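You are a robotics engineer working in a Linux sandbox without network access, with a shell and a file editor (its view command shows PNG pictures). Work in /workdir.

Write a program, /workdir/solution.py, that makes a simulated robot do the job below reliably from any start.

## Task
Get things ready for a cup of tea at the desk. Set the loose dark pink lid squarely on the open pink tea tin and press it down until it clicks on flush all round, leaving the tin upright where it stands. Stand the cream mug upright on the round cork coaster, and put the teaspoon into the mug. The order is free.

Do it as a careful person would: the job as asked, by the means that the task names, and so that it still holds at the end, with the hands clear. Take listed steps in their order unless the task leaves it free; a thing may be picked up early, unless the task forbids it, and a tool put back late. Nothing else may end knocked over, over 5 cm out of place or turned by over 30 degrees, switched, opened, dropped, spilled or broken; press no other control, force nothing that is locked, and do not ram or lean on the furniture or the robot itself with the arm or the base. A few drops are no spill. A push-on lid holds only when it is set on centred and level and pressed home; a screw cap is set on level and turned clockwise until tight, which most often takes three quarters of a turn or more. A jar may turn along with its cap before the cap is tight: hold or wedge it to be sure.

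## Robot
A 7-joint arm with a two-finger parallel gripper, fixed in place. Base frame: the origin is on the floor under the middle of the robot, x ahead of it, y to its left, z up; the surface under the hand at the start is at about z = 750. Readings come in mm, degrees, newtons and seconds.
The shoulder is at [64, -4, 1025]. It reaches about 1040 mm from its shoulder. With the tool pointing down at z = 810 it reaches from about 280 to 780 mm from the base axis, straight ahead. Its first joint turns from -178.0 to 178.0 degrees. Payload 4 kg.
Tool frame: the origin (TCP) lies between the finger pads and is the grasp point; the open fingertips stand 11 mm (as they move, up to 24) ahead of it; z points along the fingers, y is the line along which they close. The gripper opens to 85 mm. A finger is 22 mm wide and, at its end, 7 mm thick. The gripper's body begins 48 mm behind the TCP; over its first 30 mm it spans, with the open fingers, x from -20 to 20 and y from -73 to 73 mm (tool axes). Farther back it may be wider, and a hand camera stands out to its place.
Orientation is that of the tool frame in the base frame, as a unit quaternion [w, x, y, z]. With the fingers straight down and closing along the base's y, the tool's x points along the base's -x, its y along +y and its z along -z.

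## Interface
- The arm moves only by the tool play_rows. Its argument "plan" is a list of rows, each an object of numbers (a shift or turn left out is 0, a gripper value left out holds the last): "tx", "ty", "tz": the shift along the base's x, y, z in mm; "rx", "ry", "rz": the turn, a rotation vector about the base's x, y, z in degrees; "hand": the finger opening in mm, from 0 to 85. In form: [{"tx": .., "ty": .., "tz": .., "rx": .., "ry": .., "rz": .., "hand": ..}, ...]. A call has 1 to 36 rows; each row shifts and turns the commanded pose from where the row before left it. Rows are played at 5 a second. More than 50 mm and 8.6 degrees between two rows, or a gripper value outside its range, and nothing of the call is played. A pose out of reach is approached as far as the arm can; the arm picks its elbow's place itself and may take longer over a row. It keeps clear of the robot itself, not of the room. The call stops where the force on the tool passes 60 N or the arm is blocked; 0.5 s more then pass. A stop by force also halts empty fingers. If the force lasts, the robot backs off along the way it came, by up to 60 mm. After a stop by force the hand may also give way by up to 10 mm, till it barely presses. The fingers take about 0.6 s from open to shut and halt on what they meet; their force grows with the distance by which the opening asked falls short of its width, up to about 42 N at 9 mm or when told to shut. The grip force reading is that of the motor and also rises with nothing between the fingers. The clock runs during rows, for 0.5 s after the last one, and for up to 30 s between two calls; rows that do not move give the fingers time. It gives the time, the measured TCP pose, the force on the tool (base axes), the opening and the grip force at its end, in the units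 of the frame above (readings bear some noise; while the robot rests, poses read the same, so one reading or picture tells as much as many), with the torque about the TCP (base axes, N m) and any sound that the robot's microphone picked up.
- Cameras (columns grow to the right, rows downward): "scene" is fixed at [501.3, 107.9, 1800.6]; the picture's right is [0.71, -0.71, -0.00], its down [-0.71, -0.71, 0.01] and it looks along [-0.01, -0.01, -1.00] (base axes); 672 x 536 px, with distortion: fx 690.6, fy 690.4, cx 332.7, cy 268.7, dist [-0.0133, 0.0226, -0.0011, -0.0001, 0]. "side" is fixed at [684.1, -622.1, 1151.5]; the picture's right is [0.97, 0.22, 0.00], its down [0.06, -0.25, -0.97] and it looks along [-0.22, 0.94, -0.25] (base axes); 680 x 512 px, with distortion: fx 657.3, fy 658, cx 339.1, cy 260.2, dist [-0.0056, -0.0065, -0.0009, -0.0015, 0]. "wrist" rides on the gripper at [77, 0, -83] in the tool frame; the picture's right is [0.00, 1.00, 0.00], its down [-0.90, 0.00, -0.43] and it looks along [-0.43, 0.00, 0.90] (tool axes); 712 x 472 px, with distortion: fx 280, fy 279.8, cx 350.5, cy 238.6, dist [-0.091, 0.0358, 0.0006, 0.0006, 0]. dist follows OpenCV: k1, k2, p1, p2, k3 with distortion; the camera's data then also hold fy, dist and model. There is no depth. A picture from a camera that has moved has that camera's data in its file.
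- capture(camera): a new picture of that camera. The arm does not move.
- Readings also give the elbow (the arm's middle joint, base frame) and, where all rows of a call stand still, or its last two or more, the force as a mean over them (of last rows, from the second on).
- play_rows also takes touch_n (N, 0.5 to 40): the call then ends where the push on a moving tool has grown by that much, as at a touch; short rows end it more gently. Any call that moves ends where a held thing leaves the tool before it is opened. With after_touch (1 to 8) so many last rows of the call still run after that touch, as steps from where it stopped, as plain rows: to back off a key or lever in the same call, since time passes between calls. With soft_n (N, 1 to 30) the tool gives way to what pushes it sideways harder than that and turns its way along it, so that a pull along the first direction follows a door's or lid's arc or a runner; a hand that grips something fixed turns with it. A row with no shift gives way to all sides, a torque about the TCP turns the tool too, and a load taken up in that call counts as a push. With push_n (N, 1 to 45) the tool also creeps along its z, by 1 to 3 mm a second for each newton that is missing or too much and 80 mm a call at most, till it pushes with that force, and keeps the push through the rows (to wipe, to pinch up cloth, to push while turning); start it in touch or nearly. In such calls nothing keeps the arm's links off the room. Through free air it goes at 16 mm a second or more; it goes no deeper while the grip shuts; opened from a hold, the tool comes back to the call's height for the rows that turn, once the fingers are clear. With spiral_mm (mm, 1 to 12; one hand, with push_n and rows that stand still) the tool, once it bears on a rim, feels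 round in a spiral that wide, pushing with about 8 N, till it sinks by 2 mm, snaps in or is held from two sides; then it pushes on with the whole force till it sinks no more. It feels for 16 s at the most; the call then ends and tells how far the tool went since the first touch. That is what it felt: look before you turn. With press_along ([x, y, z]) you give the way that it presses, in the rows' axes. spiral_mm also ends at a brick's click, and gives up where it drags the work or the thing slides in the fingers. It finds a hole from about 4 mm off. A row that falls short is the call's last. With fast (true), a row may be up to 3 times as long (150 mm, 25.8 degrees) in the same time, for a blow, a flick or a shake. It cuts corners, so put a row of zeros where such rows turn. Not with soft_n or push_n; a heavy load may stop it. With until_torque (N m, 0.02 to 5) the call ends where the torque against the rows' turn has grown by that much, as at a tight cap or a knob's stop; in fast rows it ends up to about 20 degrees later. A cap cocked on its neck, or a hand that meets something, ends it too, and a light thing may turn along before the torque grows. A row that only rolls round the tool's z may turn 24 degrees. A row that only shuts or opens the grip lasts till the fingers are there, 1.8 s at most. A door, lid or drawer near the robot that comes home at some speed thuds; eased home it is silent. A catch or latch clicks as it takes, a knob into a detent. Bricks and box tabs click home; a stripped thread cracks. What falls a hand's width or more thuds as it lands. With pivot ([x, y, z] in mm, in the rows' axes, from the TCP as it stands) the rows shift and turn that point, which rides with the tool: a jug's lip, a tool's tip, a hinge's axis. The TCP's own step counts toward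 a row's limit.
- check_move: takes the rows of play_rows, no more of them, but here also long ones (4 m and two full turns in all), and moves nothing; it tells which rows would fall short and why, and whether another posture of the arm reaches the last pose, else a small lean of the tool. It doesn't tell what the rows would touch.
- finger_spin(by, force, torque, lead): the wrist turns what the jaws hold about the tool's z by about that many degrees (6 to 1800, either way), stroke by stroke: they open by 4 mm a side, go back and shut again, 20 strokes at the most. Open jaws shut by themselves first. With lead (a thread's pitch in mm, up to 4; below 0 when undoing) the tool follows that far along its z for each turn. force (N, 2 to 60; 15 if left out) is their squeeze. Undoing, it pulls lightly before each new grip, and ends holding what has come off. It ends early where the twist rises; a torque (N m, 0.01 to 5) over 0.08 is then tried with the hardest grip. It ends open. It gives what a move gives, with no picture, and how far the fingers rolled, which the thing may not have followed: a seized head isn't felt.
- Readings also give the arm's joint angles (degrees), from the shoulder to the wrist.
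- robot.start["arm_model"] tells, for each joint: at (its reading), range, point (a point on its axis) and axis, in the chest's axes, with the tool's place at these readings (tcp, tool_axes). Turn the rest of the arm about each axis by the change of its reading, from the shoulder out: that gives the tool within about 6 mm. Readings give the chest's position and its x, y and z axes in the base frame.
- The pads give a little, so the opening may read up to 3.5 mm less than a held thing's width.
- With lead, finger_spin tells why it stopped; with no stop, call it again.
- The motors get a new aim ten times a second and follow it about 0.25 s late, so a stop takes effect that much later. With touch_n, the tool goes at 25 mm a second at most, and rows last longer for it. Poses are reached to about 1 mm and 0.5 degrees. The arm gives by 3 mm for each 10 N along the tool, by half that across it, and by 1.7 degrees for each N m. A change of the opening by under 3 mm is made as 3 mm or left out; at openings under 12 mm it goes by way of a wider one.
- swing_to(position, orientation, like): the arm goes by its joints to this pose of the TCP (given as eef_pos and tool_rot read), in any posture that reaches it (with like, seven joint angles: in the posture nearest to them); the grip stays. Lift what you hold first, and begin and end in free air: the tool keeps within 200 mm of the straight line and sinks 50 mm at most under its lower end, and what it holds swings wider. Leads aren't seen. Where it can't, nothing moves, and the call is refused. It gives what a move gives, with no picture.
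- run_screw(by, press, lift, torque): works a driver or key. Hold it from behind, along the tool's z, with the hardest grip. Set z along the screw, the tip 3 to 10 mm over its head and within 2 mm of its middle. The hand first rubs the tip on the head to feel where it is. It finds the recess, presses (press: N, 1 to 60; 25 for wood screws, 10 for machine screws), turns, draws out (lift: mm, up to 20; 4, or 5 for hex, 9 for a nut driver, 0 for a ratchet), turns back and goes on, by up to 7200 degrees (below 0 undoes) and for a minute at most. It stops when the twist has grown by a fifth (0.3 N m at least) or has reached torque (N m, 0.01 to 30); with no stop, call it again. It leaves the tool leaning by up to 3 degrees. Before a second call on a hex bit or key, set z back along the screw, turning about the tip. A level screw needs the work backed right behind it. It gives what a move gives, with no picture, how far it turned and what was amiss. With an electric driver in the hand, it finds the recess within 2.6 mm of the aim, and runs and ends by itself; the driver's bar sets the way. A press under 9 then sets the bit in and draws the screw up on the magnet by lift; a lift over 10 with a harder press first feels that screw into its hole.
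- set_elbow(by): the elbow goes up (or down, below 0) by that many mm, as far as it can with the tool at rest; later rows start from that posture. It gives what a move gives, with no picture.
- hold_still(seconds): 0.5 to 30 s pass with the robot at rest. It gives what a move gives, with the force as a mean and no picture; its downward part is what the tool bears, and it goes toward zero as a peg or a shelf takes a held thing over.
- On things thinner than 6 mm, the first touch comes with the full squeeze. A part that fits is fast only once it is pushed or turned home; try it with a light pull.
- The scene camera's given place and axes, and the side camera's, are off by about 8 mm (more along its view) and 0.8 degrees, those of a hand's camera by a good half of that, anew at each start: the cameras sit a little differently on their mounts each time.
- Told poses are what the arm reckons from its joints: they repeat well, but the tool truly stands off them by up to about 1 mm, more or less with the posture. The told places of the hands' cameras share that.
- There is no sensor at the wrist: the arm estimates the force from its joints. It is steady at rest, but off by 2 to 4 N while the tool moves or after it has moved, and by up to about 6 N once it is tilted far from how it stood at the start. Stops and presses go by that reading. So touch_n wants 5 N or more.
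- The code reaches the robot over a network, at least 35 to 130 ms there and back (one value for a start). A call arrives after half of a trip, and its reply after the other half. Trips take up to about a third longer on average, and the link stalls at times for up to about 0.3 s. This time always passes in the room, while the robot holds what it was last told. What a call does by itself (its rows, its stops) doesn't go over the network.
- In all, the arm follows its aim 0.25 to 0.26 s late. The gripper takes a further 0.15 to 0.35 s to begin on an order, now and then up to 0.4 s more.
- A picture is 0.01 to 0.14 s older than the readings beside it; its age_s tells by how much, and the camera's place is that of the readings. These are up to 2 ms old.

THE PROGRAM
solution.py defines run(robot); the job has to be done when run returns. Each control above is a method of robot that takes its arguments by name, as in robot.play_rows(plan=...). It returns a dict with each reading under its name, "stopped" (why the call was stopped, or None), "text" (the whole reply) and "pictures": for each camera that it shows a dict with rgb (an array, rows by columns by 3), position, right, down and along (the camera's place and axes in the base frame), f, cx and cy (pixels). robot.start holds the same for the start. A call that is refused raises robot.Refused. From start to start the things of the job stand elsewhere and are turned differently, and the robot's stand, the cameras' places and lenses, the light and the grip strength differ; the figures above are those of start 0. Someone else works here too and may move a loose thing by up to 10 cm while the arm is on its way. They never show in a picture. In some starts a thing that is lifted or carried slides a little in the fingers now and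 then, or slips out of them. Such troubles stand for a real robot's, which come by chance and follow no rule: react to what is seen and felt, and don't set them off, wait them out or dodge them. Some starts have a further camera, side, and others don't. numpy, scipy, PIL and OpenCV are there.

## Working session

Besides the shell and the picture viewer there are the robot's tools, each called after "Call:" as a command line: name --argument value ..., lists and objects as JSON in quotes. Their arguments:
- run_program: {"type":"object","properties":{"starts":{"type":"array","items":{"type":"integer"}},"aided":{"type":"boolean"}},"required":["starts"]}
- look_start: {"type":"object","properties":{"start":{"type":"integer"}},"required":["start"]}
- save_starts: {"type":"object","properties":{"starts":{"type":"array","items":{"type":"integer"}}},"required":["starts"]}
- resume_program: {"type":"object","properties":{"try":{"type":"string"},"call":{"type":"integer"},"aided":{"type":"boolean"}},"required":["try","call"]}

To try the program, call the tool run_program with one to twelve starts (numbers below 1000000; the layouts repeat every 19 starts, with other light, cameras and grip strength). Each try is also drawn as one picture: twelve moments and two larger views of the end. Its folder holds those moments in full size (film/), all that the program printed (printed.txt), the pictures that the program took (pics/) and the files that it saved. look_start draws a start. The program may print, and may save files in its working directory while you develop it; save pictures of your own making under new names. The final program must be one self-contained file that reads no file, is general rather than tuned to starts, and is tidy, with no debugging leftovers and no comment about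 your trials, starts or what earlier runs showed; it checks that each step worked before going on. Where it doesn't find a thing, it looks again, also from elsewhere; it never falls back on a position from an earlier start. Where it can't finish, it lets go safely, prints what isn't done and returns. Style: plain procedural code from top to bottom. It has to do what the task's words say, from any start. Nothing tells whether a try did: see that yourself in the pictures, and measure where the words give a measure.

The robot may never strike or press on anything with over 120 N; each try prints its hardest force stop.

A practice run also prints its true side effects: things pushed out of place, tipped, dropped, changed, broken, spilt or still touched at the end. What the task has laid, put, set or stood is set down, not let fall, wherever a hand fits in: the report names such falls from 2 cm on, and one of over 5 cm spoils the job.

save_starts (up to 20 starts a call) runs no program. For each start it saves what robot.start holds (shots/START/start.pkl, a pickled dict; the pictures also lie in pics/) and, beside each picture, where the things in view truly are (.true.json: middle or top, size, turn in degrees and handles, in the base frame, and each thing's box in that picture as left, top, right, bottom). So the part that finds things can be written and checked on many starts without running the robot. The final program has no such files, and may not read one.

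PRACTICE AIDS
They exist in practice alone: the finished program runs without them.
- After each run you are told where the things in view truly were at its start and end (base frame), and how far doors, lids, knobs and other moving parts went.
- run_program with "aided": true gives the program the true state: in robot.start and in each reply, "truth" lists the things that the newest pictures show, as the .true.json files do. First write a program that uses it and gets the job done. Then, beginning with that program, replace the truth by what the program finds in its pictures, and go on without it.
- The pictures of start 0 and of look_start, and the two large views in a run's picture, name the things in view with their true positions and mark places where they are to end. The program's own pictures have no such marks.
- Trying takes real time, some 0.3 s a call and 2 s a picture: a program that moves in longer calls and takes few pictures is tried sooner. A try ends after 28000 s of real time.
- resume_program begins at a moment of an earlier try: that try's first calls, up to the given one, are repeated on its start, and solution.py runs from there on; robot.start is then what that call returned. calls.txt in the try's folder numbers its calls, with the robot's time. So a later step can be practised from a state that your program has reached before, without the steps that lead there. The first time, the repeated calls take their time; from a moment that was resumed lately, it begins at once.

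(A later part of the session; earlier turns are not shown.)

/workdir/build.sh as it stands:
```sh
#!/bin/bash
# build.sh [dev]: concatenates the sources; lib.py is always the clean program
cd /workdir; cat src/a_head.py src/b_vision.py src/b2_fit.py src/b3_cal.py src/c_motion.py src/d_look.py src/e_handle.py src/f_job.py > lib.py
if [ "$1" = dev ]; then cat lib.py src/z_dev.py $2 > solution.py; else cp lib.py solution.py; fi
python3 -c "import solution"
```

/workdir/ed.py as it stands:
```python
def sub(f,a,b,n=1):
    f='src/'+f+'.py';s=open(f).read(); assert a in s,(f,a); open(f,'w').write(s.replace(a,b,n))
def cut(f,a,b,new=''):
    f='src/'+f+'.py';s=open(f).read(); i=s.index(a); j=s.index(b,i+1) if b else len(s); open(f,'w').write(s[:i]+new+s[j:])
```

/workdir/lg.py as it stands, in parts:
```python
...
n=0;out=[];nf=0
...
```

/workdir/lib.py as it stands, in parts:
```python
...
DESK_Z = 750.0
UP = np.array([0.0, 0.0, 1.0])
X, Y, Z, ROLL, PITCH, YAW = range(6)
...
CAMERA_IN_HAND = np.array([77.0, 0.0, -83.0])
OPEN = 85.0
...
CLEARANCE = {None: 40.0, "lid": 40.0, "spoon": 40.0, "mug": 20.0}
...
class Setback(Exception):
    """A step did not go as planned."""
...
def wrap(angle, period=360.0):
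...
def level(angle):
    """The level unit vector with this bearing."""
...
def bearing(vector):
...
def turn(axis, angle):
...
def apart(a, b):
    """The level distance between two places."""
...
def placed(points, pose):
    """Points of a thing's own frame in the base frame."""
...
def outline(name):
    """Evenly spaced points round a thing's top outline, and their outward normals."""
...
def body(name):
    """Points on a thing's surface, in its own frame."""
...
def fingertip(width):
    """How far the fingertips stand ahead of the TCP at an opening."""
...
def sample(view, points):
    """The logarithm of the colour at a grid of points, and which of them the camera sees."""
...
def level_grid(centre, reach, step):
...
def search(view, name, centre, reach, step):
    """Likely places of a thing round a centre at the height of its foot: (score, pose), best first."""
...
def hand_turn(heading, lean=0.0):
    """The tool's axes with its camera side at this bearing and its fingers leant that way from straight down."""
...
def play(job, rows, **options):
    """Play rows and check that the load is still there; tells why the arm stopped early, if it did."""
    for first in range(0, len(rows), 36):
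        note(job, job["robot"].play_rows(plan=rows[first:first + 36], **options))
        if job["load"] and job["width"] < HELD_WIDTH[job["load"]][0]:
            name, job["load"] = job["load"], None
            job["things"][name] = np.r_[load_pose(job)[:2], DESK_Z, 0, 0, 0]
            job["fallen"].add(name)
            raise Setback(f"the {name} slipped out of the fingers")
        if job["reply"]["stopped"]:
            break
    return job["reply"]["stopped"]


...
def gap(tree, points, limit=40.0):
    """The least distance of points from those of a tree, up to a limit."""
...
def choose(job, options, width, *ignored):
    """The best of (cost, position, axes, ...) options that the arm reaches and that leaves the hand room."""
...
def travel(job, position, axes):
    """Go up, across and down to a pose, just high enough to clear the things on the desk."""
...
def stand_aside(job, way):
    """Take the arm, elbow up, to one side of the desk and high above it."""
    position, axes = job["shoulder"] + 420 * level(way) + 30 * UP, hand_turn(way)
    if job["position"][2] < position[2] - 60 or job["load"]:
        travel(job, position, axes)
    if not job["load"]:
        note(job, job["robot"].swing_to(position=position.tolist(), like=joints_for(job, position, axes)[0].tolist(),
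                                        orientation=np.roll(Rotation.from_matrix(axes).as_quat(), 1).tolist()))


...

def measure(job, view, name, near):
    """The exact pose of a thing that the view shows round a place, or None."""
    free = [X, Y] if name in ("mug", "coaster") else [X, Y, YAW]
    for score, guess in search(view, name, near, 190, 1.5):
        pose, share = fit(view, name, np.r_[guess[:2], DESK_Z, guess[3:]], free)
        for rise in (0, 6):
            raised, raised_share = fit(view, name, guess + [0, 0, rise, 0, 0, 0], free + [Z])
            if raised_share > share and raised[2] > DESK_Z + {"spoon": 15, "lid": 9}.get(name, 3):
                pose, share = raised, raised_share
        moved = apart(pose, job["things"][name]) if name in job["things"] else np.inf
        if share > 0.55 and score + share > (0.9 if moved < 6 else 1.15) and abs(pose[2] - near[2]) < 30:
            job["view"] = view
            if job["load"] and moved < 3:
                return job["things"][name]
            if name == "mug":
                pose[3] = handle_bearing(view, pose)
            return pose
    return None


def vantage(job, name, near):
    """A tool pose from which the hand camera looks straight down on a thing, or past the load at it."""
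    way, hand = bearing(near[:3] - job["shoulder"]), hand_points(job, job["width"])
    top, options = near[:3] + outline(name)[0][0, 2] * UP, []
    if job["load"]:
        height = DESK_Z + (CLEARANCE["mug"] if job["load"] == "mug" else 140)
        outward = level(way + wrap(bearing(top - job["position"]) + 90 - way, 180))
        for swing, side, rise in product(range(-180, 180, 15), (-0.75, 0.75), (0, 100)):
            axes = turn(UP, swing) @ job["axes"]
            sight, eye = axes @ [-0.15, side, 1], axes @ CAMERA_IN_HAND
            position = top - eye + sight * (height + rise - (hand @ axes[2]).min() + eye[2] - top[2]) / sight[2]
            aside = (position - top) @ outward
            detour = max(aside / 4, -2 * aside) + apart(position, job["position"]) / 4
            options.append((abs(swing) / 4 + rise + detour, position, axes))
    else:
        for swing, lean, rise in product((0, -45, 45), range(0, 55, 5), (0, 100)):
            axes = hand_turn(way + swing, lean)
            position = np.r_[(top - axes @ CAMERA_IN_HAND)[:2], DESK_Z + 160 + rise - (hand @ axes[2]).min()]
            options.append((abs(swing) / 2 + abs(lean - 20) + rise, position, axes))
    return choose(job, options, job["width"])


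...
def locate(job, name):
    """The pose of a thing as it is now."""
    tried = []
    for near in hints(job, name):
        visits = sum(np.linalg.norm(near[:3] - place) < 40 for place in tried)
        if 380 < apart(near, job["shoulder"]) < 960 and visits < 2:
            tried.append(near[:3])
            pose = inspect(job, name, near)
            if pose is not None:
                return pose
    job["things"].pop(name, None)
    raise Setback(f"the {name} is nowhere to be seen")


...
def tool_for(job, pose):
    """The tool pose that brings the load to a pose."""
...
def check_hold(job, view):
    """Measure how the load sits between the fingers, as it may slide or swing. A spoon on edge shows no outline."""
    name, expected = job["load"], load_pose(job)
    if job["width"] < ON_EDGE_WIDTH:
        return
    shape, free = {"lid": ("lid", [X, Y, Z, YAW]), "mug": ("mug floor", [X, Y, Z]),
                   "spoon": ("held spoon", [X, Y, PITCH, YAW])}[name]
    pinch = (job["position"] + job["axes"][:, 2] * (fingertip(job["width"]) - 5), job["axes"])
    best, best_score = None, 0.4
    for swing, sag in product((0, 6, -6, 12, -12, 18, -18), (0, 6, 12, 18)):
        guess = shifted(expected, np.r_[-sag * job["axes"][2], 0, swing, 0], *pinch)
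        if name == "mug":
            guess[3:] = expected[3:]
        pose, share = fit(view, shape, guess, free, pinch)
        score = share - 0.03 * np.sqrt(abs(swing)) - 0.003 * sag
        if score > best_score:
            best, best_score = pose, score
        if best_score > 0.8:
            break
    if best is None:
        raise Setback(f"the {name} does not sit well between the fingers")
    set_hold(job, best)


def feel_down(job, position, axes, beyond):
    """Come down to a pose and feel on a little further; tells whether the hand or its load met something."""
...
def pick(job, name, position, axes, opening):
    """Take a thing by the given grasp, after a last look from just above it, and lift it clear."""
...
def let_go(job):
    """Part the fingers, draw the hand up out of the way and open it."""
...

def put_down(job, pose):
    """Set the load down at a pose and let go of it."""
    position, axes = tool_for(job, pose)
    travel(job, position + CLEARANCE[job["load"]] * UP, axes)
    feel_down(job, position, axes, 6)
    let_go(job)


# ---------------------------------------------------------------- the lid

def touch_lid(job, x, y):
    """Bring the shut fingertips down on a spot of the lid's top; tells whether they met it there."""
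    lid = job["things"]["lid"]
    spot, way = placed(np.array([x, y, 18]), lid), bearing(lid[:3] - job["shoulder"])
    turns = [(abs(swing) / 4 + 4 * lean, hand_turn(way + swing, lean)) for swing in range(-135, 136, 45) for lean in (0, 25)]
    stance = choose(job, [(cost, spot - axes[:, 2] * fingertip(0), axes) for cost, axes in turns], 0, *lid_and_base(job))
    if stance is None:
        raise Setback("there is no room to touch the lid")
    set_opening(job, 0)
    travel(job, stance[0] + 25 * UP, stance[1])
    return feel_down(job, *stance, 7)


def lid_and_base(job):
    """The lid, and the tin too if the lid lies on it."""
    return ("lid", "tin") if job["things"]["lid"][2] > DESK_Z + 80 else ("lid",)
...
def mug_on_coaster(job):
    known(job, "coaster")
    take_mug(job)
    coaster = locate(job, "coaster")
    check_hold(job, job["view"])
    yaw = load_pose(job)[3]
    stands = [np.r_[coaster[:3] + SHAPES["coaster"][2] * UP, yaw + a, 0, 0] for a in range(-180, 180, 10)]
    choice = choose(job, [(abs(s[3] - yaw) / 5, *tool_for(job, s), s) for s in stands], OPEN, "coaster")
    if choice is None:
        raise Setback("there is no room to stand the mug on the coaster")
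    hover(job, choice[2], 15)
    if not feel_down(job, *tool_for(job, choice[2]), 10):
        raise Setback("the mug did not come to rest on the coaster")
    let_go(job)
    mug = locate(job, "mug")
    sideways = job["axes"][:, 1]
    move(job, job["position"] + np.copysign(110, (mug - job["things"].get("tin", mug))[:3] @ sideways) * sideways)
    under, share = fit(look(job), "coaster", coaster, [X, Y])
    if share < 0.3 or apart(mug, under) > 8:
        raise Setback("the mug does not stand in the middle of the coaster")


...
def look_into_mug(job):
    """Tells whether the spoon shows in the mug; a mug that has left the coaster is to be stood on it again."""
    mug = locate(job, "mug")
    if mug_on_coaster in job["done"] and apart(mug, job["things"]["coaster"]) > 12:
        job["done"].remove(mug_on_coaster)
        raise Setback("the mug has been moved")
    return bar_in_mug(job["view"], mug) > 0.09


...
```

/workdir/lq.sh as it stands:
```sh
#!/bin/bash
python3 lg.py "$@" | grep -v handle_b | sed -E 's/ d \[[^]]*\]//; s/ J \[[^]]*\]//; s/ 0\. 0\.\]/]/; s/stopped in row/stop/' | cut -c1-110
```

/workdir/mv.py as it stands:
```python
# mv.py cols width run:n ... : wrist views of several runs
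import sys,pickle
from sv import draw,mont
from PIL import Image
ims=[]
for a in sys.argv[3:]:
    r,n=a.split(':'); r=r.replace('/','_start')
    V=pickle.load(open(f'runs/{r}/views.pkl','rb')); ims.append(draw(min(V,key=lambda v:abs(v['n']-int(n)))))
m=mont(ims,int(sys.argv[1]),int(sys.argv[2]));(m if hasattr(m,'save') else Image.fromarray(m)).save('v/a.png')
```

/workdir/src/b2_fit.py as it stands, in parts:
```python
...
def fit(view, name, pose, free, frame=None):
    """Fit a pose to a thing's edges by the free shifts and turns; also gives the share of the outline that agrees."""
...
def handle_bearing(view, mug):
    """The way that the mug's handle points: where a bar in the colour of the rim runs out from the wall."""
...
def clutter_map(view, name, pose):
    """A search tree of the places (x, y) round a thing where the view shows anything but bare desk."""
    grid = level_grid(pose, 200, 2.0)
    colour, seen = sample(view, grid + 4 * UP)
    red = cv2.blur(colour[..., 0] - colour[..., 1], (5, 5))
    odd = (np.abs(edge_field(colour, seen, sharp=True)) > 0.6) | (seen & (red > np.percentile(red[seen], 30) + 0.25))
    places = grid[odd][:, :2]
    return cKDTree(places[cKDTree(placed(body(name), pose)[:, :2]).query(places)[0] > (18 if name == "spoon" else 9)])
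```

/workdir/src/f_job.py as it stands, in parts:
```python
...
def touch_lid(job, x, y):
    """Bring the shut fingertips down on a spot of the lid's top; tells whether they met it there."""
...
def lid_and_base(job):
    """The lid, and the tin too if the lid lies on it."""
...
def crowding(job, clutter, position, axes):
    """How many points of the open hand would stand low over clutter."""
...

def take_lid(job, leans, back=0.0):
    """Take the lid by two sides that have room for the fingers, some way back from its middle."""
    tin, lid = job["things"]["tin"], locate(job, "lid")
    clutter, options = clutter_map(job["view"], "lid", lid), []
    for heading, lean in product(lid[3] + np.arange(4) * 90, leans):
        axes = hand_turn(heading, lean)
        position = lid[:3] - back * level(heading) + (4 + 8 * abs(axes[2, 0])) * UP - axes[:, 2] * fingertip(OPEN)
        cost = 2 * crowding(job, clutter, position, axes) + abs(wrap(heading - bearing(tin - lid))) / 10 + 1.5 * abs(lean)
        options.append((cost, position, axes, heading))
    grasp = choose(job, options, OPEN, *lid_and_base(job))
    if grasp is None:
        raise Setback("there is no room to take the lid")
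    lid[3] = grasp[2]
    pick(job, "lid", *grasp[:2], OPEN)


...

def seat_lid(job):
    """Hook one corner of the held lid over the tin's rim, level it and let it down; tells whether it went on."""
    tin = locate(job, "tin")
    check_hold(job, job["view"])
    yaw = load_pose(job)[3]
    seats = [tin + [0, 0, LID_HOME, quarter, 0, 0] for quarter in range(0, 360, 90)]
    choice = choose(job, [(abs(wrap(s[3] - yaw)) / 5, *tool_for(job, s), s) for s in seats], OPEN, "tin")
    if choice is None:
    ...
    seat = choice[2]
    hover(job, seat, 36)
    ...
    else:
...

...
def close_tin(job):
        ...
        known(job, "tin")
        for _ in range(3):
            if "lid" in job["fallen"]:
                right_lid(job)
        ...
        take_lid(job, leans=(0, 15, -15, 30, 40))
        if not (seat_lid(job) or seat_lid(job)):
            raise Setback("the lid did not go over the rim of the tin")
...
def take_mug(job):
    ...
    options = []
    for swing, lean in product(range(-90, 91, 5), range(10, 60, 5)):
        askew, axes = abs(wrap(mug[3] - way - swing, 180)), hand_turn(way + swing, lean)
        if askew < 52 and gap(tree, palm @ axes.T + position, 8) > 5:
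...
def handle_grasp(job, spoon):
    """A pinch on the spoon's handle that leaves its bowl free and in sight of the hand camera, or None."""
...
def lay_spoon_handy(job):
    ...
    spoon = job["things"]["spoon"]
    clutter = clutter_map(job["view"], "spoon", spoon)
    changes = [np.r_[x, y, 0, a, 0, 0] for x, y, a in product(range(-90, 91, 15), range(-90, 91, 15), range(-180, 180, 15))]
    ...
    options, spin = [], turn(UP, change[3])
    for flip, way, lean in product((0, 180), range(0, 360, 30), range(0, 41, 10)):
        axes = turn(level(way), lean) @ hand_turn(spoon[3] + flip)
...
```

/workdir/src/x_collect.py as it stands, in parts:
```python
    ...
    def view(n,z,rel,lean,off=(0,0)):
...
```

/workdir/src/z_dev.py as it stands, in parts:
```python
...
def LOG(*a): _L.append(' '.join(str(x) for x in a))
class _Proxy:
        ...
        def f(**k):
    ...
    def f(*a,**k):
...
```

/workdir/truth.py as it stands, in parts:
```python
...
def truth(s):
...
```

```bash
cd /workdir && cat > t54.py <<'EOF'
from lib import *; from truth import truth
import re,glob
def dist(t,p):
    q=(p-np.array(t['centre']))@turn(UP,t['yaw']); return np.linalg.norm(np.maximum(np.abs(q[:,:2])-np.array(t['size'][:2])/2,0),axis=1).min()
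for s in range(19):
    T=truth(s); m=np.array(T['mug']['centre'])-19*level(T['mug']['yaw']); c=np.array(T['coaster']['centre']); o=np.array([60,0,0])
    a=np.linspace([apart(m,o),bearing(m-o)],[apart(c,o),bearing(c-o)],30); P=np.array([o+r*level(b) for r,b in a])
    R=sorted((dist(t,P)-40,n,t['foot_top_z'][1]-750) for n,t in T.items() if n not in('mug','coaster','tea tin','lid','teaspoon') and 'foot_top_z' in t and 745<t['foot_top_z'][0]<753)
    print(s,round(apart(m,c)),*['%s(%.0f) %.0f'%(n[-8:],h,d) for d,n,h in R[:2]],end=' | ')
EOF
python3 t54.py; echo; n=$(python3 lg.py runs/018_start12 | grep -m1 "DROP mug" | grep -o '^[0-9]*'); ./lq.sh runs/018_start12 $((n-4)) $((n+42)) f | grep -v "^#.* play 1 " | cut -c1-100| head -60
```

```text
0 271 | 1 230 pen(10) 169 ry stick(8) 300 | 2 487 ry stick(8) 179 | 3 222 ry stick(8) 170 | 4 274 | 5 320 ry stick(8) 227 | 6 549 | 7 279 | 8 269 | 9 408 | 10 256 | 11 311 | 12 283 | 13 242 | 14 279 | 15 390 pen(10) 150 ry stick(8) 270 | 16 177 | 17 386 pen(10) 117 | 18 191 | 
#106 play 8 {'touch_n': 8} [785.9 -29.3 833.1] F [-1.1 -1.2 1.9] w 84.8
#107 play 5 {'touch_n': 6} [785.8 -28.4 827.2] F [1.2 -1.8 1.5] w 84.8
#108 play 2 [785.6 -28.8 827.1] F [0.4 -1.5 1.6] w 79.2
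108 set_hold mug [-25.8 0.5 72.7] [19.9 0.1 -17.]
#109 play 2 [786.5 -30.0 847.1] F [1.7 -1.7 -2.9] w 79.2
#110 play 13 [717.3 64.3 847.2] F [2.5 -4.0 0.1] w 85.1
110!!! DROP mug [717.3 64.3 847.2]
#111 play 2 [717.3 64.3 847.4] F [2.6 -3.5 -0.2] w 78.7
112 search coaster 0.84 [602.6 184.2 0.] 0.33 [488.6 128.7 0.]
112 fit coaster [602.5 185.2 750. 0.] 0.99 x3
112 fit mug floor [714.3 52. 747.5 55.6 0. 0.3] 0.70 x28
112 set_hold mug [-31.1 0.1 74.9] [19.9 0.1 -17.]
#114 play 14 [601.3 190.6 851.8] F [1.1 -2.7 -0.7] w 78.7
115 fit mug floor [598.9 177.2 752.1 55.6 -0.1 -0.1] 0.69 x28
115 set_hold mug [-46.7 1.1 89.] [19.9 0.1 -17.]
#117 play 3 [603.3 199.3 870.4] F [1.0 -2.4 -3.6] w 78.7
118 fit mug floor [600.7 186.5 770.7 55.6 -0.1 -0.1] 0.69 x28
118 set_hold mug [-46.4 0.8 89.4] [19.9 0.1 -17.]
#120 play 2 {'touch_n': 8} [603.6 199.8 862.3] F [1.6 -2.0 0.4] w 78.7
#121 play 13 {'touch_n': 6} [603.9 199.9 853.6] F [0.7 -2.9 -0.4] w 78.7 stop 10: the force on the t
#122 play 2 [604.4 199.7 853.9] F [1.2 -3.0 3.4] w 85.1
#123 play 5 [603.2 200.2 918.6] F [0.7 -1.8 -1.2] w 85.1
#124 play 10 [551.4 169.2 923.3] F [1.4 -1.8 1.2] w 85.1
125 search mug 0.95 [608.9 184.4 0.] 0.27 [563.9 226.4 0.]
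125 fit mug [609.8 183.8 750. 0.] 1.00 x3
#127 play 4 [587.9 65.5 923.1] F [-1.5 -0.5 0.9] w 85.1
128 fit coaster [601.1 191.4 750. 0.] 0.00
128!!! SETBACK the mug does not stand in the middle of the coaster
#130 play 2 [587.8 65.3 922.9] F [-1.3 -0.9 0.2] w 85.1
#131 play 5 [587.3 65.2 988.3] F [0.5 -1.5 -0.2] w 85.1
#132 play 7 [559.9 166.7 922.7] F [0.5 -2.0 0.5] w 85.1
133 search mug 0.96 [610.3 181.3 0.] 0.20 [490.3 166.3 0.]
133 fit mug [609.3 183.9 751.6 0.] 0.99 x3
#135 play 5 [609.5 184.1 891.9] F [0.6 -1.4 0.3] w 85.1
136 fit mug [609.5 184. 753.3 37.] 0.91 x2
#138 play 3 [609.3 183.6 871.6] F [1.2 -1.5 2.3] w 85.1
#139 play 8 {'touch_n': 8} [609.5 183.6 833.3] F [0.4 -1.6 2.7] w 85.1
#140 play 5 {'touch_n': 6} [609.5 183.6 827.0] F [0.3 -1.0 2.6] w 85.1
#141 play 2 [609.3 184.0 827.5] F [0.4 -0.6 4.6] w 81.3
141 set_hold mug [-13.7 1. 76.3] [10.1 -0.3 18.3]
#142 play 2 [609.0 182.7 846.8] F [0.7 -1.4 -3.4] w 79.2
#143 play 15 [742.3 128.5 847.8] F [0.6 -1.3 -1.6] w 79.2
144 search coaster 0.22 [551.6 68.7 0.] 0.07 [553.1 238.2 0.]
144 fit coaster [550.3 241.4 748.7 0.] 0.96 x9
#146 play 3 [742.0 127.9 847.9] F [-0.4 -1.3 -1.8] w 79.2
147 search coaster 0.23 [553.1 67.2 0.] 0.07 [496.1 46.2 0.]
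147 fit coaster [550.6 241.3 749. 0.] 0.95 x9
147!!! SETBACK the coaster is nowhere to be seen
#149 play 15 [608.6 184.1 848.4] F [1.9 -1.0 -1.9] w 79.2
#150 play 3 {'touch_n': 8} [609.1 184.1 832.3] F [2.1 -2.2 -0.2] w 79.2
#151 play 9 {'touch_n': 6} [610.0 184.1 829.1] F [1.3 -3.1 0.3] w 79.2 stop 7: the force on the tool
#152 play 2 [610.1 184.1 829.2] F [1.8 -2.5 1.8] w 85.1Exception ignored on flushing sys.stdout:
BrokenPipeError: [Errno 32] Broken pipe
```

```bash
cd /workdir && python3 lg.py runs/018_start12 | grep "!!!" | tail -8 | cut -c1-80; ./lq.sh runs/018_start12 255 345 f | grep -v "^#.* play " | cut -c1-100| head -50
```

```text
147!!! SETBACK the coaster is nowhere to be seen
205!!! DROP spoon [510.9 298.6 955.8]
206!!! SETBACK the spoon slipped out of the fingers
217!!! SETBACK the spoon is out of reach
258!!! SETBACK the mug is nowhere to be seen
282!!! SETBACK the mug has been moved
310!!! SETBACK the mug does not stand in the middle of the coaster
321!!! SETBACK the fingers met something above the mug
255 search mug 0.42 [530.9 295.6 0.] 0.18 [578.9 195.1 0.]
255 fit mug [579.2 203. 767. 0.] 0.74 x9
258 search mug 0.47 [527.9 297.1 0.] 0.09 [572.9 207.1 0.]
258 fit mug [528.7 283.6 729. 0.] 0.59 x9
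258!!! SETBACK the mug is nowhere to be seen
265 search mug 0.97 [781.7 -32.7 0.] 0.59 [535.7 351.3 0.]
267 search mug 0.06 [921.7 104.3 0.] 0.04 [654.7 0.8 0.]
267 fit mug [1007.3 163.3 636.3 0.] 0.48 x9
267 search mug 0.91 [790.8 -28.7 0.] 0.12 [732.8 11.3 0.]
267 search mug 0.95 [791.9 -29.1 0.] 0.31 [753.9 34.9 0.]
267 search mug 0.43 [898.6 190.7 0.] 0.42 [566.6 360.7 0.]
267 search mug 0.38 [571.8 359.9 0.] 0.25 [523.8 435.9 0.]
267 search mug 0.38 [603.2 547.3 0.] 0.34 [245.2 463.3 0.]
267 search mug 0.32 [99.8 510.1 0.] 0.09 [175.8 424.1 0.]
270 search mug 0.09 [930.4 100.4 0.] 0.04 [663.4 -3.1 0.]
270 fit mug [644.2 0.1 722.8 0.] 0.33 x9
273 search mug 0.35 [974.1 164.2 0.] 0.10 [873.6 252.7 0.]
273 fit mug [982.8 159.5 730.8 0.] 0.33 x9
276 search mug 0.55 [543.1 290.7 0.] 0.24 [720.1 359.7 0.]
276 fit mug [541.8 280.1 735.9 0.] 0.76 x3
279 search mug 0.97 [580.5 193.3 0.] 0.58 [535.5 263.8 0.]
279 fit mug [580.1 193. 750. 0.] 0.67 x3
282 search mug 0.97 [579.1 192. 0.] 0.21 [547.6 256.5 0.]
282 fit mug [579.5 194.5 751.9 0.] 0.92 x3
282!!! SETBACK the mug has been moved
287 search mug 0.97 [580.1 193. 0.] 0.24 [547.1 256. 0.]
287 fit mug [579.6 194.4 751.8 0.] 0.91 x3
290 fit mug [579.7 194.5 754.4 155.] 0.77 x2
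295 set_hold mug [-14.1 0. 76.9] [10. -0.3 139.4]
298 search coaster 0.85 [535.2 247.1 0.] 0.15 [428.7 187.1 0.]
298 fit coaster [533.8 247.8 749.2 0.] 1.00 x3
298 fit mug floor [625.8 132.3 785.8 -160.1 0.3 0.2] 0.57 x28
298 set_hold mug [-4.9 -2.2 62.8] [10. -0.3 139.4]
301 fit mug floor [535.5 246.8 769.5 -160. -0.1 -0.1] 0.64 x28
301 set_hold mug [-4.3 -1.8 62.6] [10. -0.3 139.4]
307 search mug 0.86 [532.5 240.5 0.] 0.16 [439.5 231.5 0.]
307 fit mug [532.2 238.5 755.7 0.] 0.95 x3
310 fit coaster [533.6 247.8 750. 0.] 0.54
310!!! SETBACK the mug does not stand in the middle of the coaster
315 search mug 0.94 [532.7 236. 0.] 0.17 [430.7 215. 0.]
315 fit mug [532.2 238.6 755.8 0.] 1.00 x3
318 fit mug [532.5 238.3 754.7 109.] 0.97 x2
321!!! SETBACK the fingers met something above the mug
325 search mug 0.94 [532.7 236.1 0.] 0.16 [430.7 216.6 0.]
325 fit mug [531.4 238.6 755.5 0.] 0.95 x3
325 bar_in_mug 0.035
328 search spoon 0.70 [432.8 359.1 328.] 0.42 [539.3 218.1 196.]
328 fit spoon [432.9 357.2 734.9 -33.] 0.65 x3
332 fit spoon [431.7 357.6 735.9 -32.7] 0.57 x2
337 set_hold spoon [33.5 0.6 27.5] [5. 0.2 0.2]
```

```bash
cd /workdir && ./lq.sh runs/018_start12 206 254 f | grep -v "^#.* play [1] " | grep -v search | cut -c1-90| head -60; python3 mv.py 3 474 018/12:217 018/12:255 018/12:299 018/12:302 018/12:319 018/12:333
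```

```text
#206 play 2 [511.0 298.3 954.9] F [2.0 -1.1 -0.9] w 0.0
206!!! SETBACK the spoon slipped out of the fingers
#207 play 2 [511.0 298.3 955.0] F [2.1 -1.2 -0.9] w 16.0
#208 play 5 [510.9 297.5 1019.7] F [0.2 -1.6 -0.1] w 16.0
#209 play 2 [511.0 297.6 1019.4] F [0.0 -1.5 -0.2] w 85.1
#210 play 15 [489.0 227.3 923.7] F [0.5 -1.6 0.4] w 85.1
211 fit mug [536.3 251.5 754.8 0.] 0.96 x3
211 bar_in_mug 0.032
#213 play 4 [485.0 268.1 922.7] F [-0.2 -4.9 -1.4] w 85.1
214 fit spoon [491.5 310.7 751.1 2.3] 0.64 x3
#216 play 4 [449.1 280.2 923.9] F [1.3 -2.1 1.5] w 85.1
217 fit spoon [491.5 310.7 751.2 2.2] 0.63 x3
217!!! SETBACK the spoon is out of reach
#219 play 2 [449.3 280.1 923.8] F [1.5 -2.1 1.6] w 85.1
#220 play 5 [449.3 280.1 989.1] F [0.5 -1.2 0.4] w 85.1
#221 play 6 [488.7 226.5 922.8] F [0.1 -0.9 1.1] w 85.1
222 fit mug [536.4 251.6 755.1 0.] 0.99 x3
222 bar_in_mug 0.035
#224 play 5 [449.0 280.1 923.6] F [2.1 -3.0 0.1] w 85.1
225 fit spoon [491.3 311. 751.3 2.] 0.61 x3
#227 play 2 [449.2 280.0 923.6] F [2.1 -2.9 0.0] w 22.7
#228 play 23 [481.1 318.2 822.2] F [-1.0 -1.8 0.8] w 22.7
229 fit spoon [486.6 312.5 755.9 2.6] 0.54 x2
#231 play 2 [481.1 317.8 802.4] F [1.3 -1.4 2.4] w 22.7
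#232 play 4 {'touch_n': 8} [481.7 316.8 782.8] F [-0.8 -1.2 2.4] w 22.7
#233 play 9 {'touch_n': 6} [481.5 317.6 779.1] F [-1.1 -2.3 4.0] w 22.4 stop 8: the force 
#234 play 2 [481.6 317.5 777.9] F [0.2 0.2 3.2] w 6.4
234 set_hold spoon [3.3 1.7 30.1] [-26. -15.4 -176.5]
#235 play 4 [481.2 317.6 817.8] F [-0.4 -1.9 -1.6] w 6.4
#236 play 17 [425.9 366.0 817.5] F [0.7 -0.1 1.9] w 6.4
#237 play 7 {'touch_n': 8} [426.5 365.7 783.6] F [0.8 -0.4 3.3] w 6.4
#238 play 10 {'touch_n': 6} [424.8 367.1 778.0] F [-1.0 -1.5 2.9] w 6.4 stop 10: the force
#239 play 2 [425.3 366.9 778.3] F [0.3 -0.3 3.7] w 15.7
#240 play 5 [424.8 366.8 842.7] F [0.1 -0.9 0.0] w 16.0
#241 play 2 [425.2 366.9 843.1] F [0.3 -1.6 -0.7] w 85.1
#242 play 18 [393.3 319.8 922.8] F [0.2 -1.6 0.4] w 85.1
243 fit spoon [432.4 356.6 750. -31.3] 0.69 x3
#245 play 2 [393.2 319.9 922.6] F [0.2 -1.6 0.4] w 22.1
#246 play 14 [400.9 375.0 819.5] F [1.5 0.4 -0.2] w 22.1
247 fit spoon [431.8 357.1 753.1 -32.] 0.71 x2
#249 play 3 [401.7 375.7 799.7] F [0.7 -1.7 0.7] w 22.1
#250 play 4 {'touch_n': 8} [401.9 376.0 780.3] F [0.7 0.0 2.5] w 22.1
#251 play 9 {'touch_n': 6} [402.2 376.0 774.5] F [0.7 -1.4 2.3] w 22.1 stop 9: the force o
#252 play 2 [402.2 376.1 774.7] F [1.0 -1.1 2.5] w 8.3
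252 set_hold spoon [33.5 0.2 27.8] [5.1 -0.1 0.4]
#253 play 4 [401.8 375.1 814.8] F [0.3 -0.3 -0.3] w 8.3
#254 play 14 [452.1 350.5 914.5] F [0.3 -0.6 0.7] w 8.3
```

View /workdir/v/a.png

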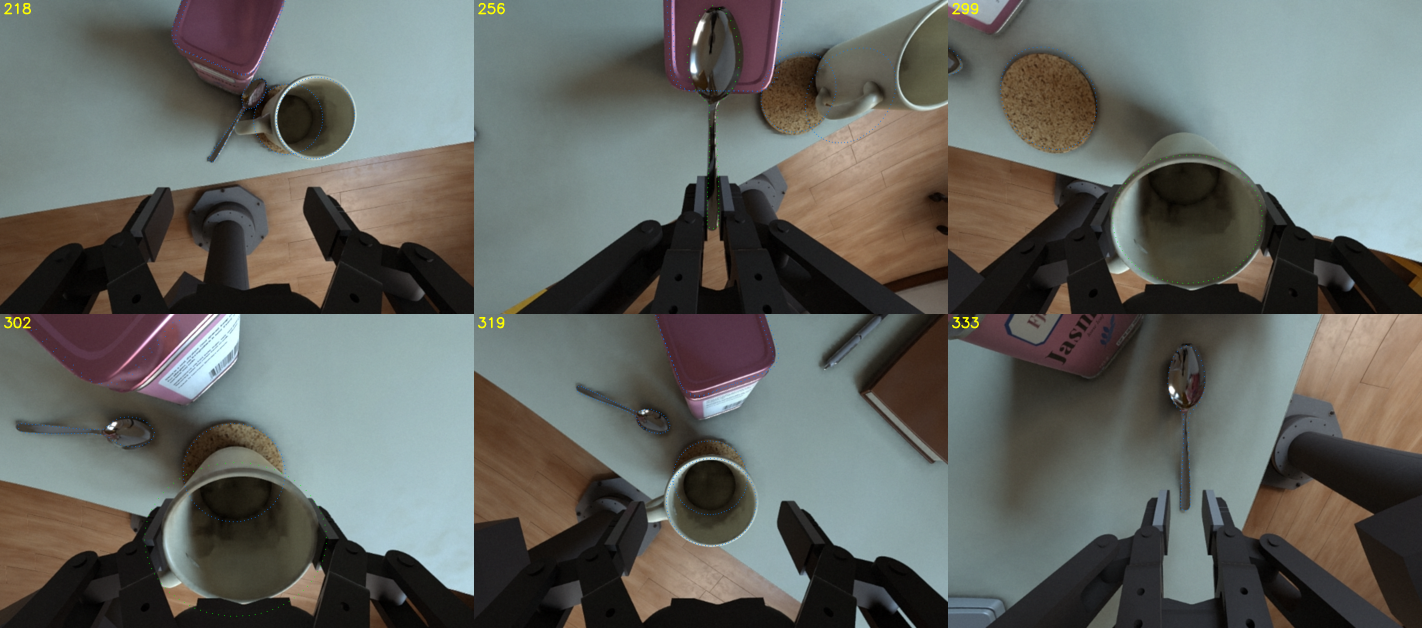

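```bash
cd /workdir && ./lq.sh runs/018_start0 65 92 f | grep -v "^#.* play [1] " | cut -c1-100| head -32; python3 mv.py 3 474 018/0:63 018/0:76 018/0:89 018/1:57 018/11:67 018/3:200
```

```text
#65 play 6 [325.6 565.8 830.1] F [0.0 0.6 -0.8] w 0.0
#66 play 4 {'touch_n': 8} [325.9 566.6 811.2] F [-0.3 -1.3 0.0] w 0.0
#67 play 10 {'touch_n': 6} [325.7 565.4 798.1] F [-1.2 -0.6 0.9] w 0.0
#68 play 2 [325.6 565.4 798.1] F [-1.2 -0.5 0.9] w 16.0
#69 play 5 [325.8 565.5 864.1] F [-0.4 0.1 -1.2] w 16.0
#70 play 2 [326.0 565.4 863.3] F [-0.4 -0.4 -0.5] w 85.2
#71 play 5 [307.2 526.6 924.6] F [0.8 -0.5 1.3] w 85.2
72 search lid 0.90 [324.6 566.5 65.] 0.00 [135.6 391. 45.]
72 fit lid [325.5 566.4 762.9 66.] 0.80 x3
#74 play 17 [302.9 575.9 824.7] F [-0.4 0.1 -0.3] w 85.2
75 fit lid [324.2 568.6 762. -23.1] 0.79 x2
#77 play 3 [303.1 577.8 805.0] F [0.3 -1.1 -1.6] w 85.2
#78 play 4 {'touch_n': 8} [303.2 577.7 785.7] F [0.7 -0.2 -0.1] w 85.2
#79 play 5 {'touch_n': 6} [303.3 577.9 782.9] F [0.9 -1.2 3.7] w 85.6
#80 play 2 [303.0 577.6 781.3] F [1.1 0.0 0.2] w 3.2
80!!! SETBACK the fingers missed the lid
#81 play 2 [302.9 577.5 780.0] F [0.6 0.6 -2.1] w 16.0
#82 play 5 [302.7 577.8 845.2] F [-1.4 0.9 -1.7] w 16.0
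#83 play 2 [302.8 577.8 844.7] F [-1.4 0.9 -1.4] w 85.2
#84 play 17 [306.9 525.8 924.7] F [0.5 -0.6 -0.3] w 85.2
85 search lid 0.92 [309.5 529.4 55.] 0.00 [135.5 389.9 45.]
85 fit lid [310.2 529.7 760.1 54.4] 1.00 x3
#87 play 4 [287.7 482.5 923.3] F [0.0 0.7 -0.1] w 85.2
88 search lid 0.94 [309.2 528.7 55.] 0.01 [174.2 341.2 40.]
88 fit lid [309.5 528.6 759.1 54.5] 1.00 x3
#90 play 2 [287.7 482.4 923.5] F [0.0 0.6 0.0] w 0.0
#91 play 6 [309.4 528.7 825.6] F [0.9 -0.3 0.5] w 0.0
#92 play 4 {'touch_n': 8} [309.5 528.6 806.6] F [-0.1 0.4 1.2] w 0.0
```

View /workdir/v/a.png

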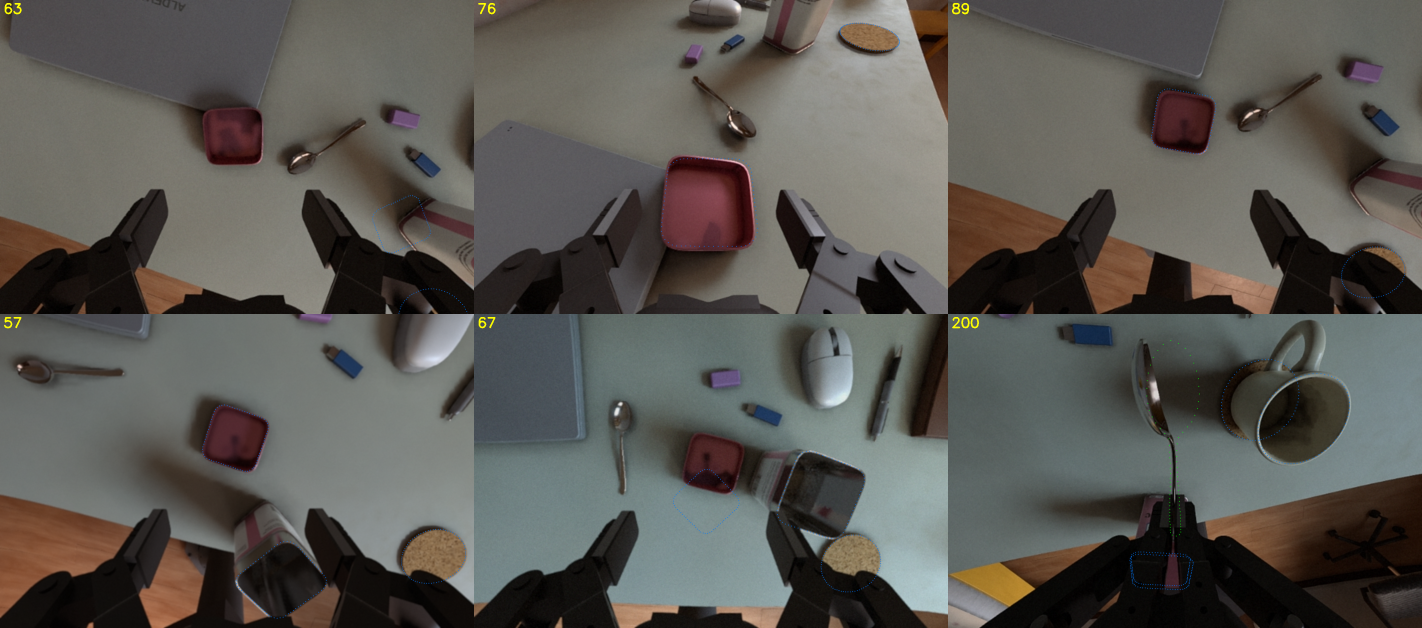

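```bash
cd /workdir && cat > e1.py <<'EOF'
from ed import *
cut('d_look','def measure(','def vantage(','''def measure(job, view, name, near):
    """The exact pose of a thing that the view shows round a place, or None."""
    free = [X, Y] if name in ("mug", "coaster") else [X, Y, YAW]
    for score, guess in search(view, name, near, 190, 1.5):
        flat = fit(view, name, guess, free)
        fits = [flat] + [fit(view, name, flat[0] + [0, 0, rise, 0, 0, 0], free + [Z]) for rise in (0, 6)]
        pose, share = max(fits, key=lambda item: item[1])
        if pose[2] < DESK_Z + HEIGHT_DOUBT.get(name, 3):
            pose = fit(view, name, np.r_[pose[:2], DESK_Z, pose[3:]], free)[0]
        moved = apart(pose, job["things"][name]) if name in job["things"] else np.inf
        needed = 0.9 if moved < 6 or share > 0.9 else 1.2
        if share > 0.58 and score + share > needed and abs(pose[2] - near[2]) < 30:
            job["view"] = view
            if job["load"] and moved < 3:
                return job["things"][name]
            if name == "mug":
                pose[3] = handle_bearing(view, pose)
            return pose
    return None


''')
EOF
python3 e1.py; cat > t55.py <<'EOF'
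# snapped vs free fits on upside-down lids
import os,sys; os.environ['OMP_NUM_THREADS']='1'
import pickle; from lib import *
np.set_printoptions(precision=1,suppress=True)
for r,n in (('018_start1',57),('018_start1',54),('018_start11',67),('018_start0',89),('014_start13',120),('014_start15',195),('014_start15',251)):
    v=min(pickle.load(open(f'runs/{r}/views.pkl','rb')),key=lambda v:abs(v['n']-n)); nm='lid' if r<'019' and r>'018' else 'mug'; free=[X,Y,YAW] if nm=='lid' else [X,Y]
    s,g=search(v,nm,np.r_[v['origin'][:2],750],190,1.5)[0]; flat=fit(v,nm,g,free)
    print(r,n,*['%s %.2f'%(p[:4],s) for p,s in [flat]+[fit(v,nm,flat[0]+[0,0,z,0,0,0],free+[Z]) for z in (0,6)]])
EOF
python3 t55.py
```

```text
018_start1 57 [353.6 501.6 750.   41.8] 0.48 [353.7 499.9 758.9  42. ] 1.00 [353.7 499.9 758.9  42. ] 1.00
018_start1 54 [353.6 501.  750.   40.7] 0.94 [353.6 500.3 752.3  41.5] 0.92 [353.6 500.3 752.3  41.6] 0.92
018_start11 67 [503.6 444.7 750.   32.1] 0.48 [503.9 446.9 759.3  32. ] 0.96 [503.9 446.9 759.3  32. ] 0.95
018_start0 89 [309.3 530.5 750.   54.3] 0.48 [309.5 528.6 759.2  54.5] 1.00 [309.5 528.6 759.2  54.5] 1.00
014_start13 120 [473.1 256.9 750.    0. ] 0.36 [488.7 247.  724.4   0. ] 0.74 [489.5 246.6 723.5   0. ] 0.78
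014_start15 195 [466.7 164.9 750.    0. ] 0.51 [467.5 166.8 755.4   0. ] 0.88 [467.5 166.8 755.4   0. ] 0.88
014_start15 251 [468.2 165.5 750.    0. ] 0.36 [470.  162.7 740.1   0. ] 0.66 [469.3 162.  742.1   0. ] 0.62
```

```bash
cd /workdir && cat > t56.py <<'EOF'
import os,sys; os.environ['OMP_NUM_THREADS']='1'
import pickle; from lib import *
np.set_printoptions(precision=1,suppress=True)
D=pickle.load(open('mg.pkl','rb'))
V=pickle.load(open('runs/014_start15/views.pkl','rb')); D+=[('x%d'%v['n'],v,np.r_[467.4,166.9,756,0,0,0]) for v in V if v['n'] in(195,198,251,254)]
G=[]
for t,v,m in D[int(sys.argv[1])::2]:
    if v['hand'][0][2]<905: continue
    s,g=search(v,'mug',np.r_[m[:2],750],60,1.5)[0]; F=[]
    for z in (0,6):
        F.append(fit(v,'mug',g+[0,0,z,0,0,0],[X,Y])); F.append(fit(v,'mug',F[-1][0],[X,Y,Z]))
    p,sh=max([f for f in F if f[0][2]>747],key=lambda f:f[1]); G.append(sh)
    if sh<.85 or apart(p,m)>1.5: print(t,m[:3],(g-m)[:2],*['%s %.2f'%(p[:3]-np.r_[m[:2],750],s) for p,s in F])
print(np.percentile(G,[0,10,50]))
EOF
(python3 t56.py 0 & python3 t56.py 1; wait)
```

```text
014/13:83 [694.1  53.  750. ] [ 0. -3.] [0. 0. 0.] 0.84 [ 0.  -0.1 -0.6] 0.84 [-0.7  3.3  6. ] 0.61 [-0.7  2.9  7.2] 0.57
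x198 [467.4 166.9 756. ] [ 1.5 -3. ] [-0.7 -2.   0. ] 0.45 [-0.1 -0.1  5.8] 0.79 [-0.2 -0.1  6. ] 0.81 [-1.8  2.5 12.7] 0.64
[0.8 0.9 1. ]
007/3:122 [621.6 254.6 755.8] [ 1.5 -3. ] [ 0.4 -1.8  0. ] 0.71 [0.  0.  5.8] 0.82 [-0.   0.1  6. ] 0.82 [0.  0.  5.8] 0.83
[0.8 0.9 1. ]
```

```bash
cd /workdir && cat > e1.py <<'EOF'
from ed import *
cut('d_look','def measure(','def vantage(','''def best_fit(view, name, guess):
    """Fit a standing thing from two heights. One that seems only a little above the desk is taken to be on it."""
    free, fits = [X, Y] if name in ("mug", "coaster") else [X, Y, YAW], []
    for rise in (0, 6):
        fits.append(fit(view, name, guess + [0, 0, rise, 0, 0, 0], free))
        fits.append(fit(view, name, fits[-1][0], free + [Z]))
    pose, share = max((item for item in fits if item[0][2] > DESK_Z - 3), key=lambda item: item[1])
    if pose[2] < DESK_Z + {"spoon": 15, "lid": 12}.get(name, 3):
        ray = pose[:3] + outline(name)[0][:, 2].mean() * UP - view["origin"]
        pose[:3] += ray * (DESK_Z - pose[2]) / ray[2]
    return pose, share


def measure(job, view, name, near):
    """The exact pose of a thing that the view shows round a place, or None."""
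    for score, guess in search(view, name, near, 190, 1.5):
        pose, share = best_fit(view, name, guess)
        moved = apart(pose, job["things"][name]) if name in job["things"] else np.inf
        needed = 0.9 if moved < 6 else 0.98 if share > 0.9 else 1.2
        if share > 0.58 and score + share > needed and abs(pose[2] - near[2]) < 30:
            job["view"] = view
            if job["load"] and moved < 3:
                return job["things"][name]
            if name == "mug":
                pose[3] = handle_bearing(view, pose)
            return pose
    return None


''')
cut('d_look','''        for swing, side, rise in product(range(-180''','''    else:
        for swing, lean''','''        sights = [(-0.15, 0.75, 1), (-0.15, -0.75, 1)]
        if job["load"] == "mug":
            sights += [(-0.05, 0.4, 1), (-0.05, -0.4, 1)]
        for swing, sight, rise in product(range(-180, 180, 15), sights, (0, 100)):
            axes = turn(UP, swing) @ job["axes"]
            ray, eye = axes @ sight, axes @ CAMERA_IN_HAND
            position = top - eye + ray * (height + rise - (hand @ axes[2]).min() + eye[2] - top[2]) / ray[2]
            aside = (position - top) @ outward
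            detour = max(aside / 2, -2 * aside) + apart(position, job["position"]) / 4
            options.append((abs(swing) / 4 + rise + detour, position, axes))
''')
sub('d_look','''    job["things"].pop(name, None)
''','''    if not job["load"]:
        job["things"].pop(name, None)
''')
sub('c_motion','''            job["fallen"].add(name)
''','''            job["fallen"].add(name)
            play(job, [{}] * 3)
''')
sub('e_handle','''        score = share - 0.03 * np.sqrt(abs(swing)) - 0.003 * sag
''','''        score = share - 0.03 * np.sqrt(abs(swing)) - 0.003 * sag - 0.03 * max(pose[2] - expected[2] - 5, 0)
''')
cut('e_handle','def put_down(',None,'''def put_down(job, pose):
    """Set the load down at a pose, or as near to it as the arm gets, and let go of it."""
    position, axes = tool_for(job, pose)
    try:
        travel(job, position + CLEARANCE[job["load"]] * UP, axes)
    finally:
        if job["load"]:
            feel_down(job, np.r_[job["position"][:2], position[2]], job["axes"], 6)
        let_go(job)


def free_place(job, name, clutter, handy):
    """The nearest pose on bare desk in which a lying thing would be handy, with some leeway."""
    shifts = range(-120, 121, 15)
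    changes = [np.r_[x, y, 0, a, 0, 0] for x, y, a in product(shifts, shifts, range(-180, 180, 15))]
    points = body(name)
    for change in sorted(changes, key=np.linalg.norm):
        place = job["things"][name] + change
        leeway = (place + np.r_[25 * level(bearing(place[:3] - job["shoulder"])), a, 0, 0] for a in (-15, 15))
        if gap(clutter, placed(points, place)[:, :2]) > 20 and handy(place) and all(map(handy, leeway)):
            return place
    raise Setback(f"there is no free place to lay the {name}")


''')
cut('f_job','''    clutter = clutter_map(job["view"], "spoon", spoon)''','''    for flip, way''','''    place = free_place(job, "spoon", clutter_map(job["view"], "spoon", spoon), lambda pose: handle_grasp(job, pose))
    options, spin = [], turn(UP, place[3] - spoon[3])
''')
cut('f_job','def take_lid(','def seat_lid(','''def lid_grasp(job, lid, clutter, leans, back=0.0):
    """A grasp on two sides of the lid that have room for the fingers, some way back from its middle, or None."""
    options, to_tin = [], bearing(job["things"]["tin"] - lid)
    for heading, lean in product(lid[3] + np.arange(4) * 90, leans):
        axes = hand_turn(heading, lean)
        position = lid[:3] - back * level(heading) + (4 + 8 * abs(axes[2, 0])) * UP - axes[:, 2] * fingertip(OPEN)
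        crowded = crowding(job, clutter, position, axes)
        if lean < 45 or not crowded:
            options.append((2 * crowded + abs(wrap(heading - to_tin)) / 10 + 1.5 * abs(lean), position, axes, heading))
    return choose(job, options, OPEN, *lid_and_base(job))


def take_lid(job, grasp):
    if grasp is None:
        raise Setback("there is no room to take the lid")
    job["things"]["lid"][3] = grasp[2]
    pick(job, "lid", *grasp[:2], OPEN)


def turn_lid_over(job, clutter):
    """Stand the held lid on an edge, tilted so far that it tips over onto the place where it lay."""
    lid, options = job["things"]["lid"], []
    for heading in range(0, 360, 15):
        pose = np.r_[0, 0, 0, heading, 115, 0.0]
        pose[:3] = lid[:3] - 41 * level(heading) - placed(np.array([41, 0, 18]), pose)
        position, axes = tool_for(job, pose)
        cost = 2 * crowding(job, clutter, position, axes) + abs(wrap(heading - lid[3])) / 10
        options.append((cost, position, axes, pose))
    choice = choose(job, options, OPEN)
    if choice is None:
        raise Setback("there is no room to turn the lid over")
    put_down(job, choice[2])
    job["things"]["lid"] = lid


def fetch_lid(job):
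    """Pick the lid up. One that has fallen open side up is first turned over, where there is room for that."""
    for _ in range(5):
        lid = locate(job, "lid")
        clutter = clutter_map(job["view"], "lid", lid)
        if "lid" in job["fallen"]:
            if touch_lid(job, 0, 0):
                job["fallen"].remove("lid")
            let_go(job)
        from_above, from_aside = lid_grasp(job, lid, clutter, (0, 15, -15, 30, 40)), lid_grasp(job, lid, clutter, [55], 14)
        if "lid" not in job["fallen"]:
            take_lid(job, from_above)
            return
        if from_aside and lid[2] < DESK_Z + 1:
            take_lid(job, from_aside)
            turn_lid_over(job, clutter)
        else:
            take_lid(job, from_above)
            put_down(job, free_place(job, "lid", clutter, lambda pose: lid_grasp(job, pose, clutter, [55], 14)))
    raise Setback("the lid lies upside down")


''')
cut('f_job','''        for _ in range(3):
            if "lid" in''','''        if not (seat_lid''','''        fetch_lid(job)
''')
EOF
python3 e1.py; grep -n "def crowding" -A6 src/f_job.py
```

```text
21:def crowding(job, clutter, position, axes):
22-    """How many points of the open hand would stand low over clutter."""
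23-    hand = hand_points(job, OPEN) @ axes.T + position
24-    low = hand[hand[:, 2] < DESK_Z + 30]
25-    return (clutter.query(low[:, :2])[0] < 3).sum()
26-
27-
```

```bash
cd /workdir && cat > e1.py <<'EOF'
from ed import *
sub('f_job','''            take_lid(job, from_above)
            put_down(job, free_place(job, "lid", clutter, lambda pose: lid_grasp(job, pose, clutter, [55], 14)))
''','''            change = free_place(job, "lid", clutter, lambda pose: lid_grasp(job, pose, clutter, [55], 14)) - lid
            take_lid(job, from_above)
            put_down(job, job["things"]["lid"] + change)
''')
cut('e_handle','''    points = body(name)
''','''    raise Setback(f"there is no free''','''    points, lying = body(name), np.r_[job["things"][name][:2], DESK_Z, job["things"][name][3:]]
    for change in sorted(changes, key=np.linalg.norm):
        place = lying + change
        footprint = placed(points, place)
        if gap(clutter, footprint[:, :2]) > 20 and sample(job["view"], footprint[None])[1].all():
            leeway = [place + np.r_[25 * level(bearing(place[:3] - job["shoulder"])), a, 0, 0] for a in (-15, 15)]
            if all(handy(pose) for pose in [place] + leeway):
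                return place
''')
sub('b2_fit','''    grid = level_grid(pose, 200, 2.0)
    colour, seen = sample(view, grid + 4 * UP)''','''    grid = level_grid(np.r_[pose[:2], DESK_Z + 4], 200, 2.0)
    colour, seen = sample(view, grid)''')
sub('f_job','apart(mug, under) > 8','apart(mug, under) > 10')
sub('f_job','job["things"]["coaster"]) > 12','job["things"]["coaster"]) > 14')
EOF
python3 e1.py; cat > src/x_drop.py <<'EOF'
# fault injection: lets go of each thing once, after a random number of rows of its first carry
_play=play; _left={}; _DROP=globals().get('_DROP',('lid','mug','spoon')); _SEED=globals().get('_SEED',0)
def play(job, rows, **o):
    n=job['load']
    if n in _DROP:
        if n not in _left:
            g=np.random.default_rng(int(job['robot'].start['pictures']['scene']['rgb'].sum())+len(n)+ord(n[0])+_SEED)
            _left[n]=int(g.integers(3,{'lid':30,'mug':30,'spoon':50}[n]))
        k=_left[n]; _left[n]-=len(rows)
        if 0<=k<len(rows):
            rows=[dict(r) for r in rows[:k+2]]; rows[max(k-1,0)]['hand']=85. if n!='spoon' else 30.
            if len(rows)>30: job['robot'].play_rows(plan=rows[:20]); rows=rows[20:]
            r=job['robot'].play_rows(plan=rows+([{'tz':15},{'tz':15}] if n=='mug' else [])); LOG('!!! DROP',n,r['eef_pos'])
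            return _play(job,[{'hand':0.},{}])
    return _play(job,rows,**o)
EOF
./build.sh dev src/x_drop.py
```

```text
(no output)
```

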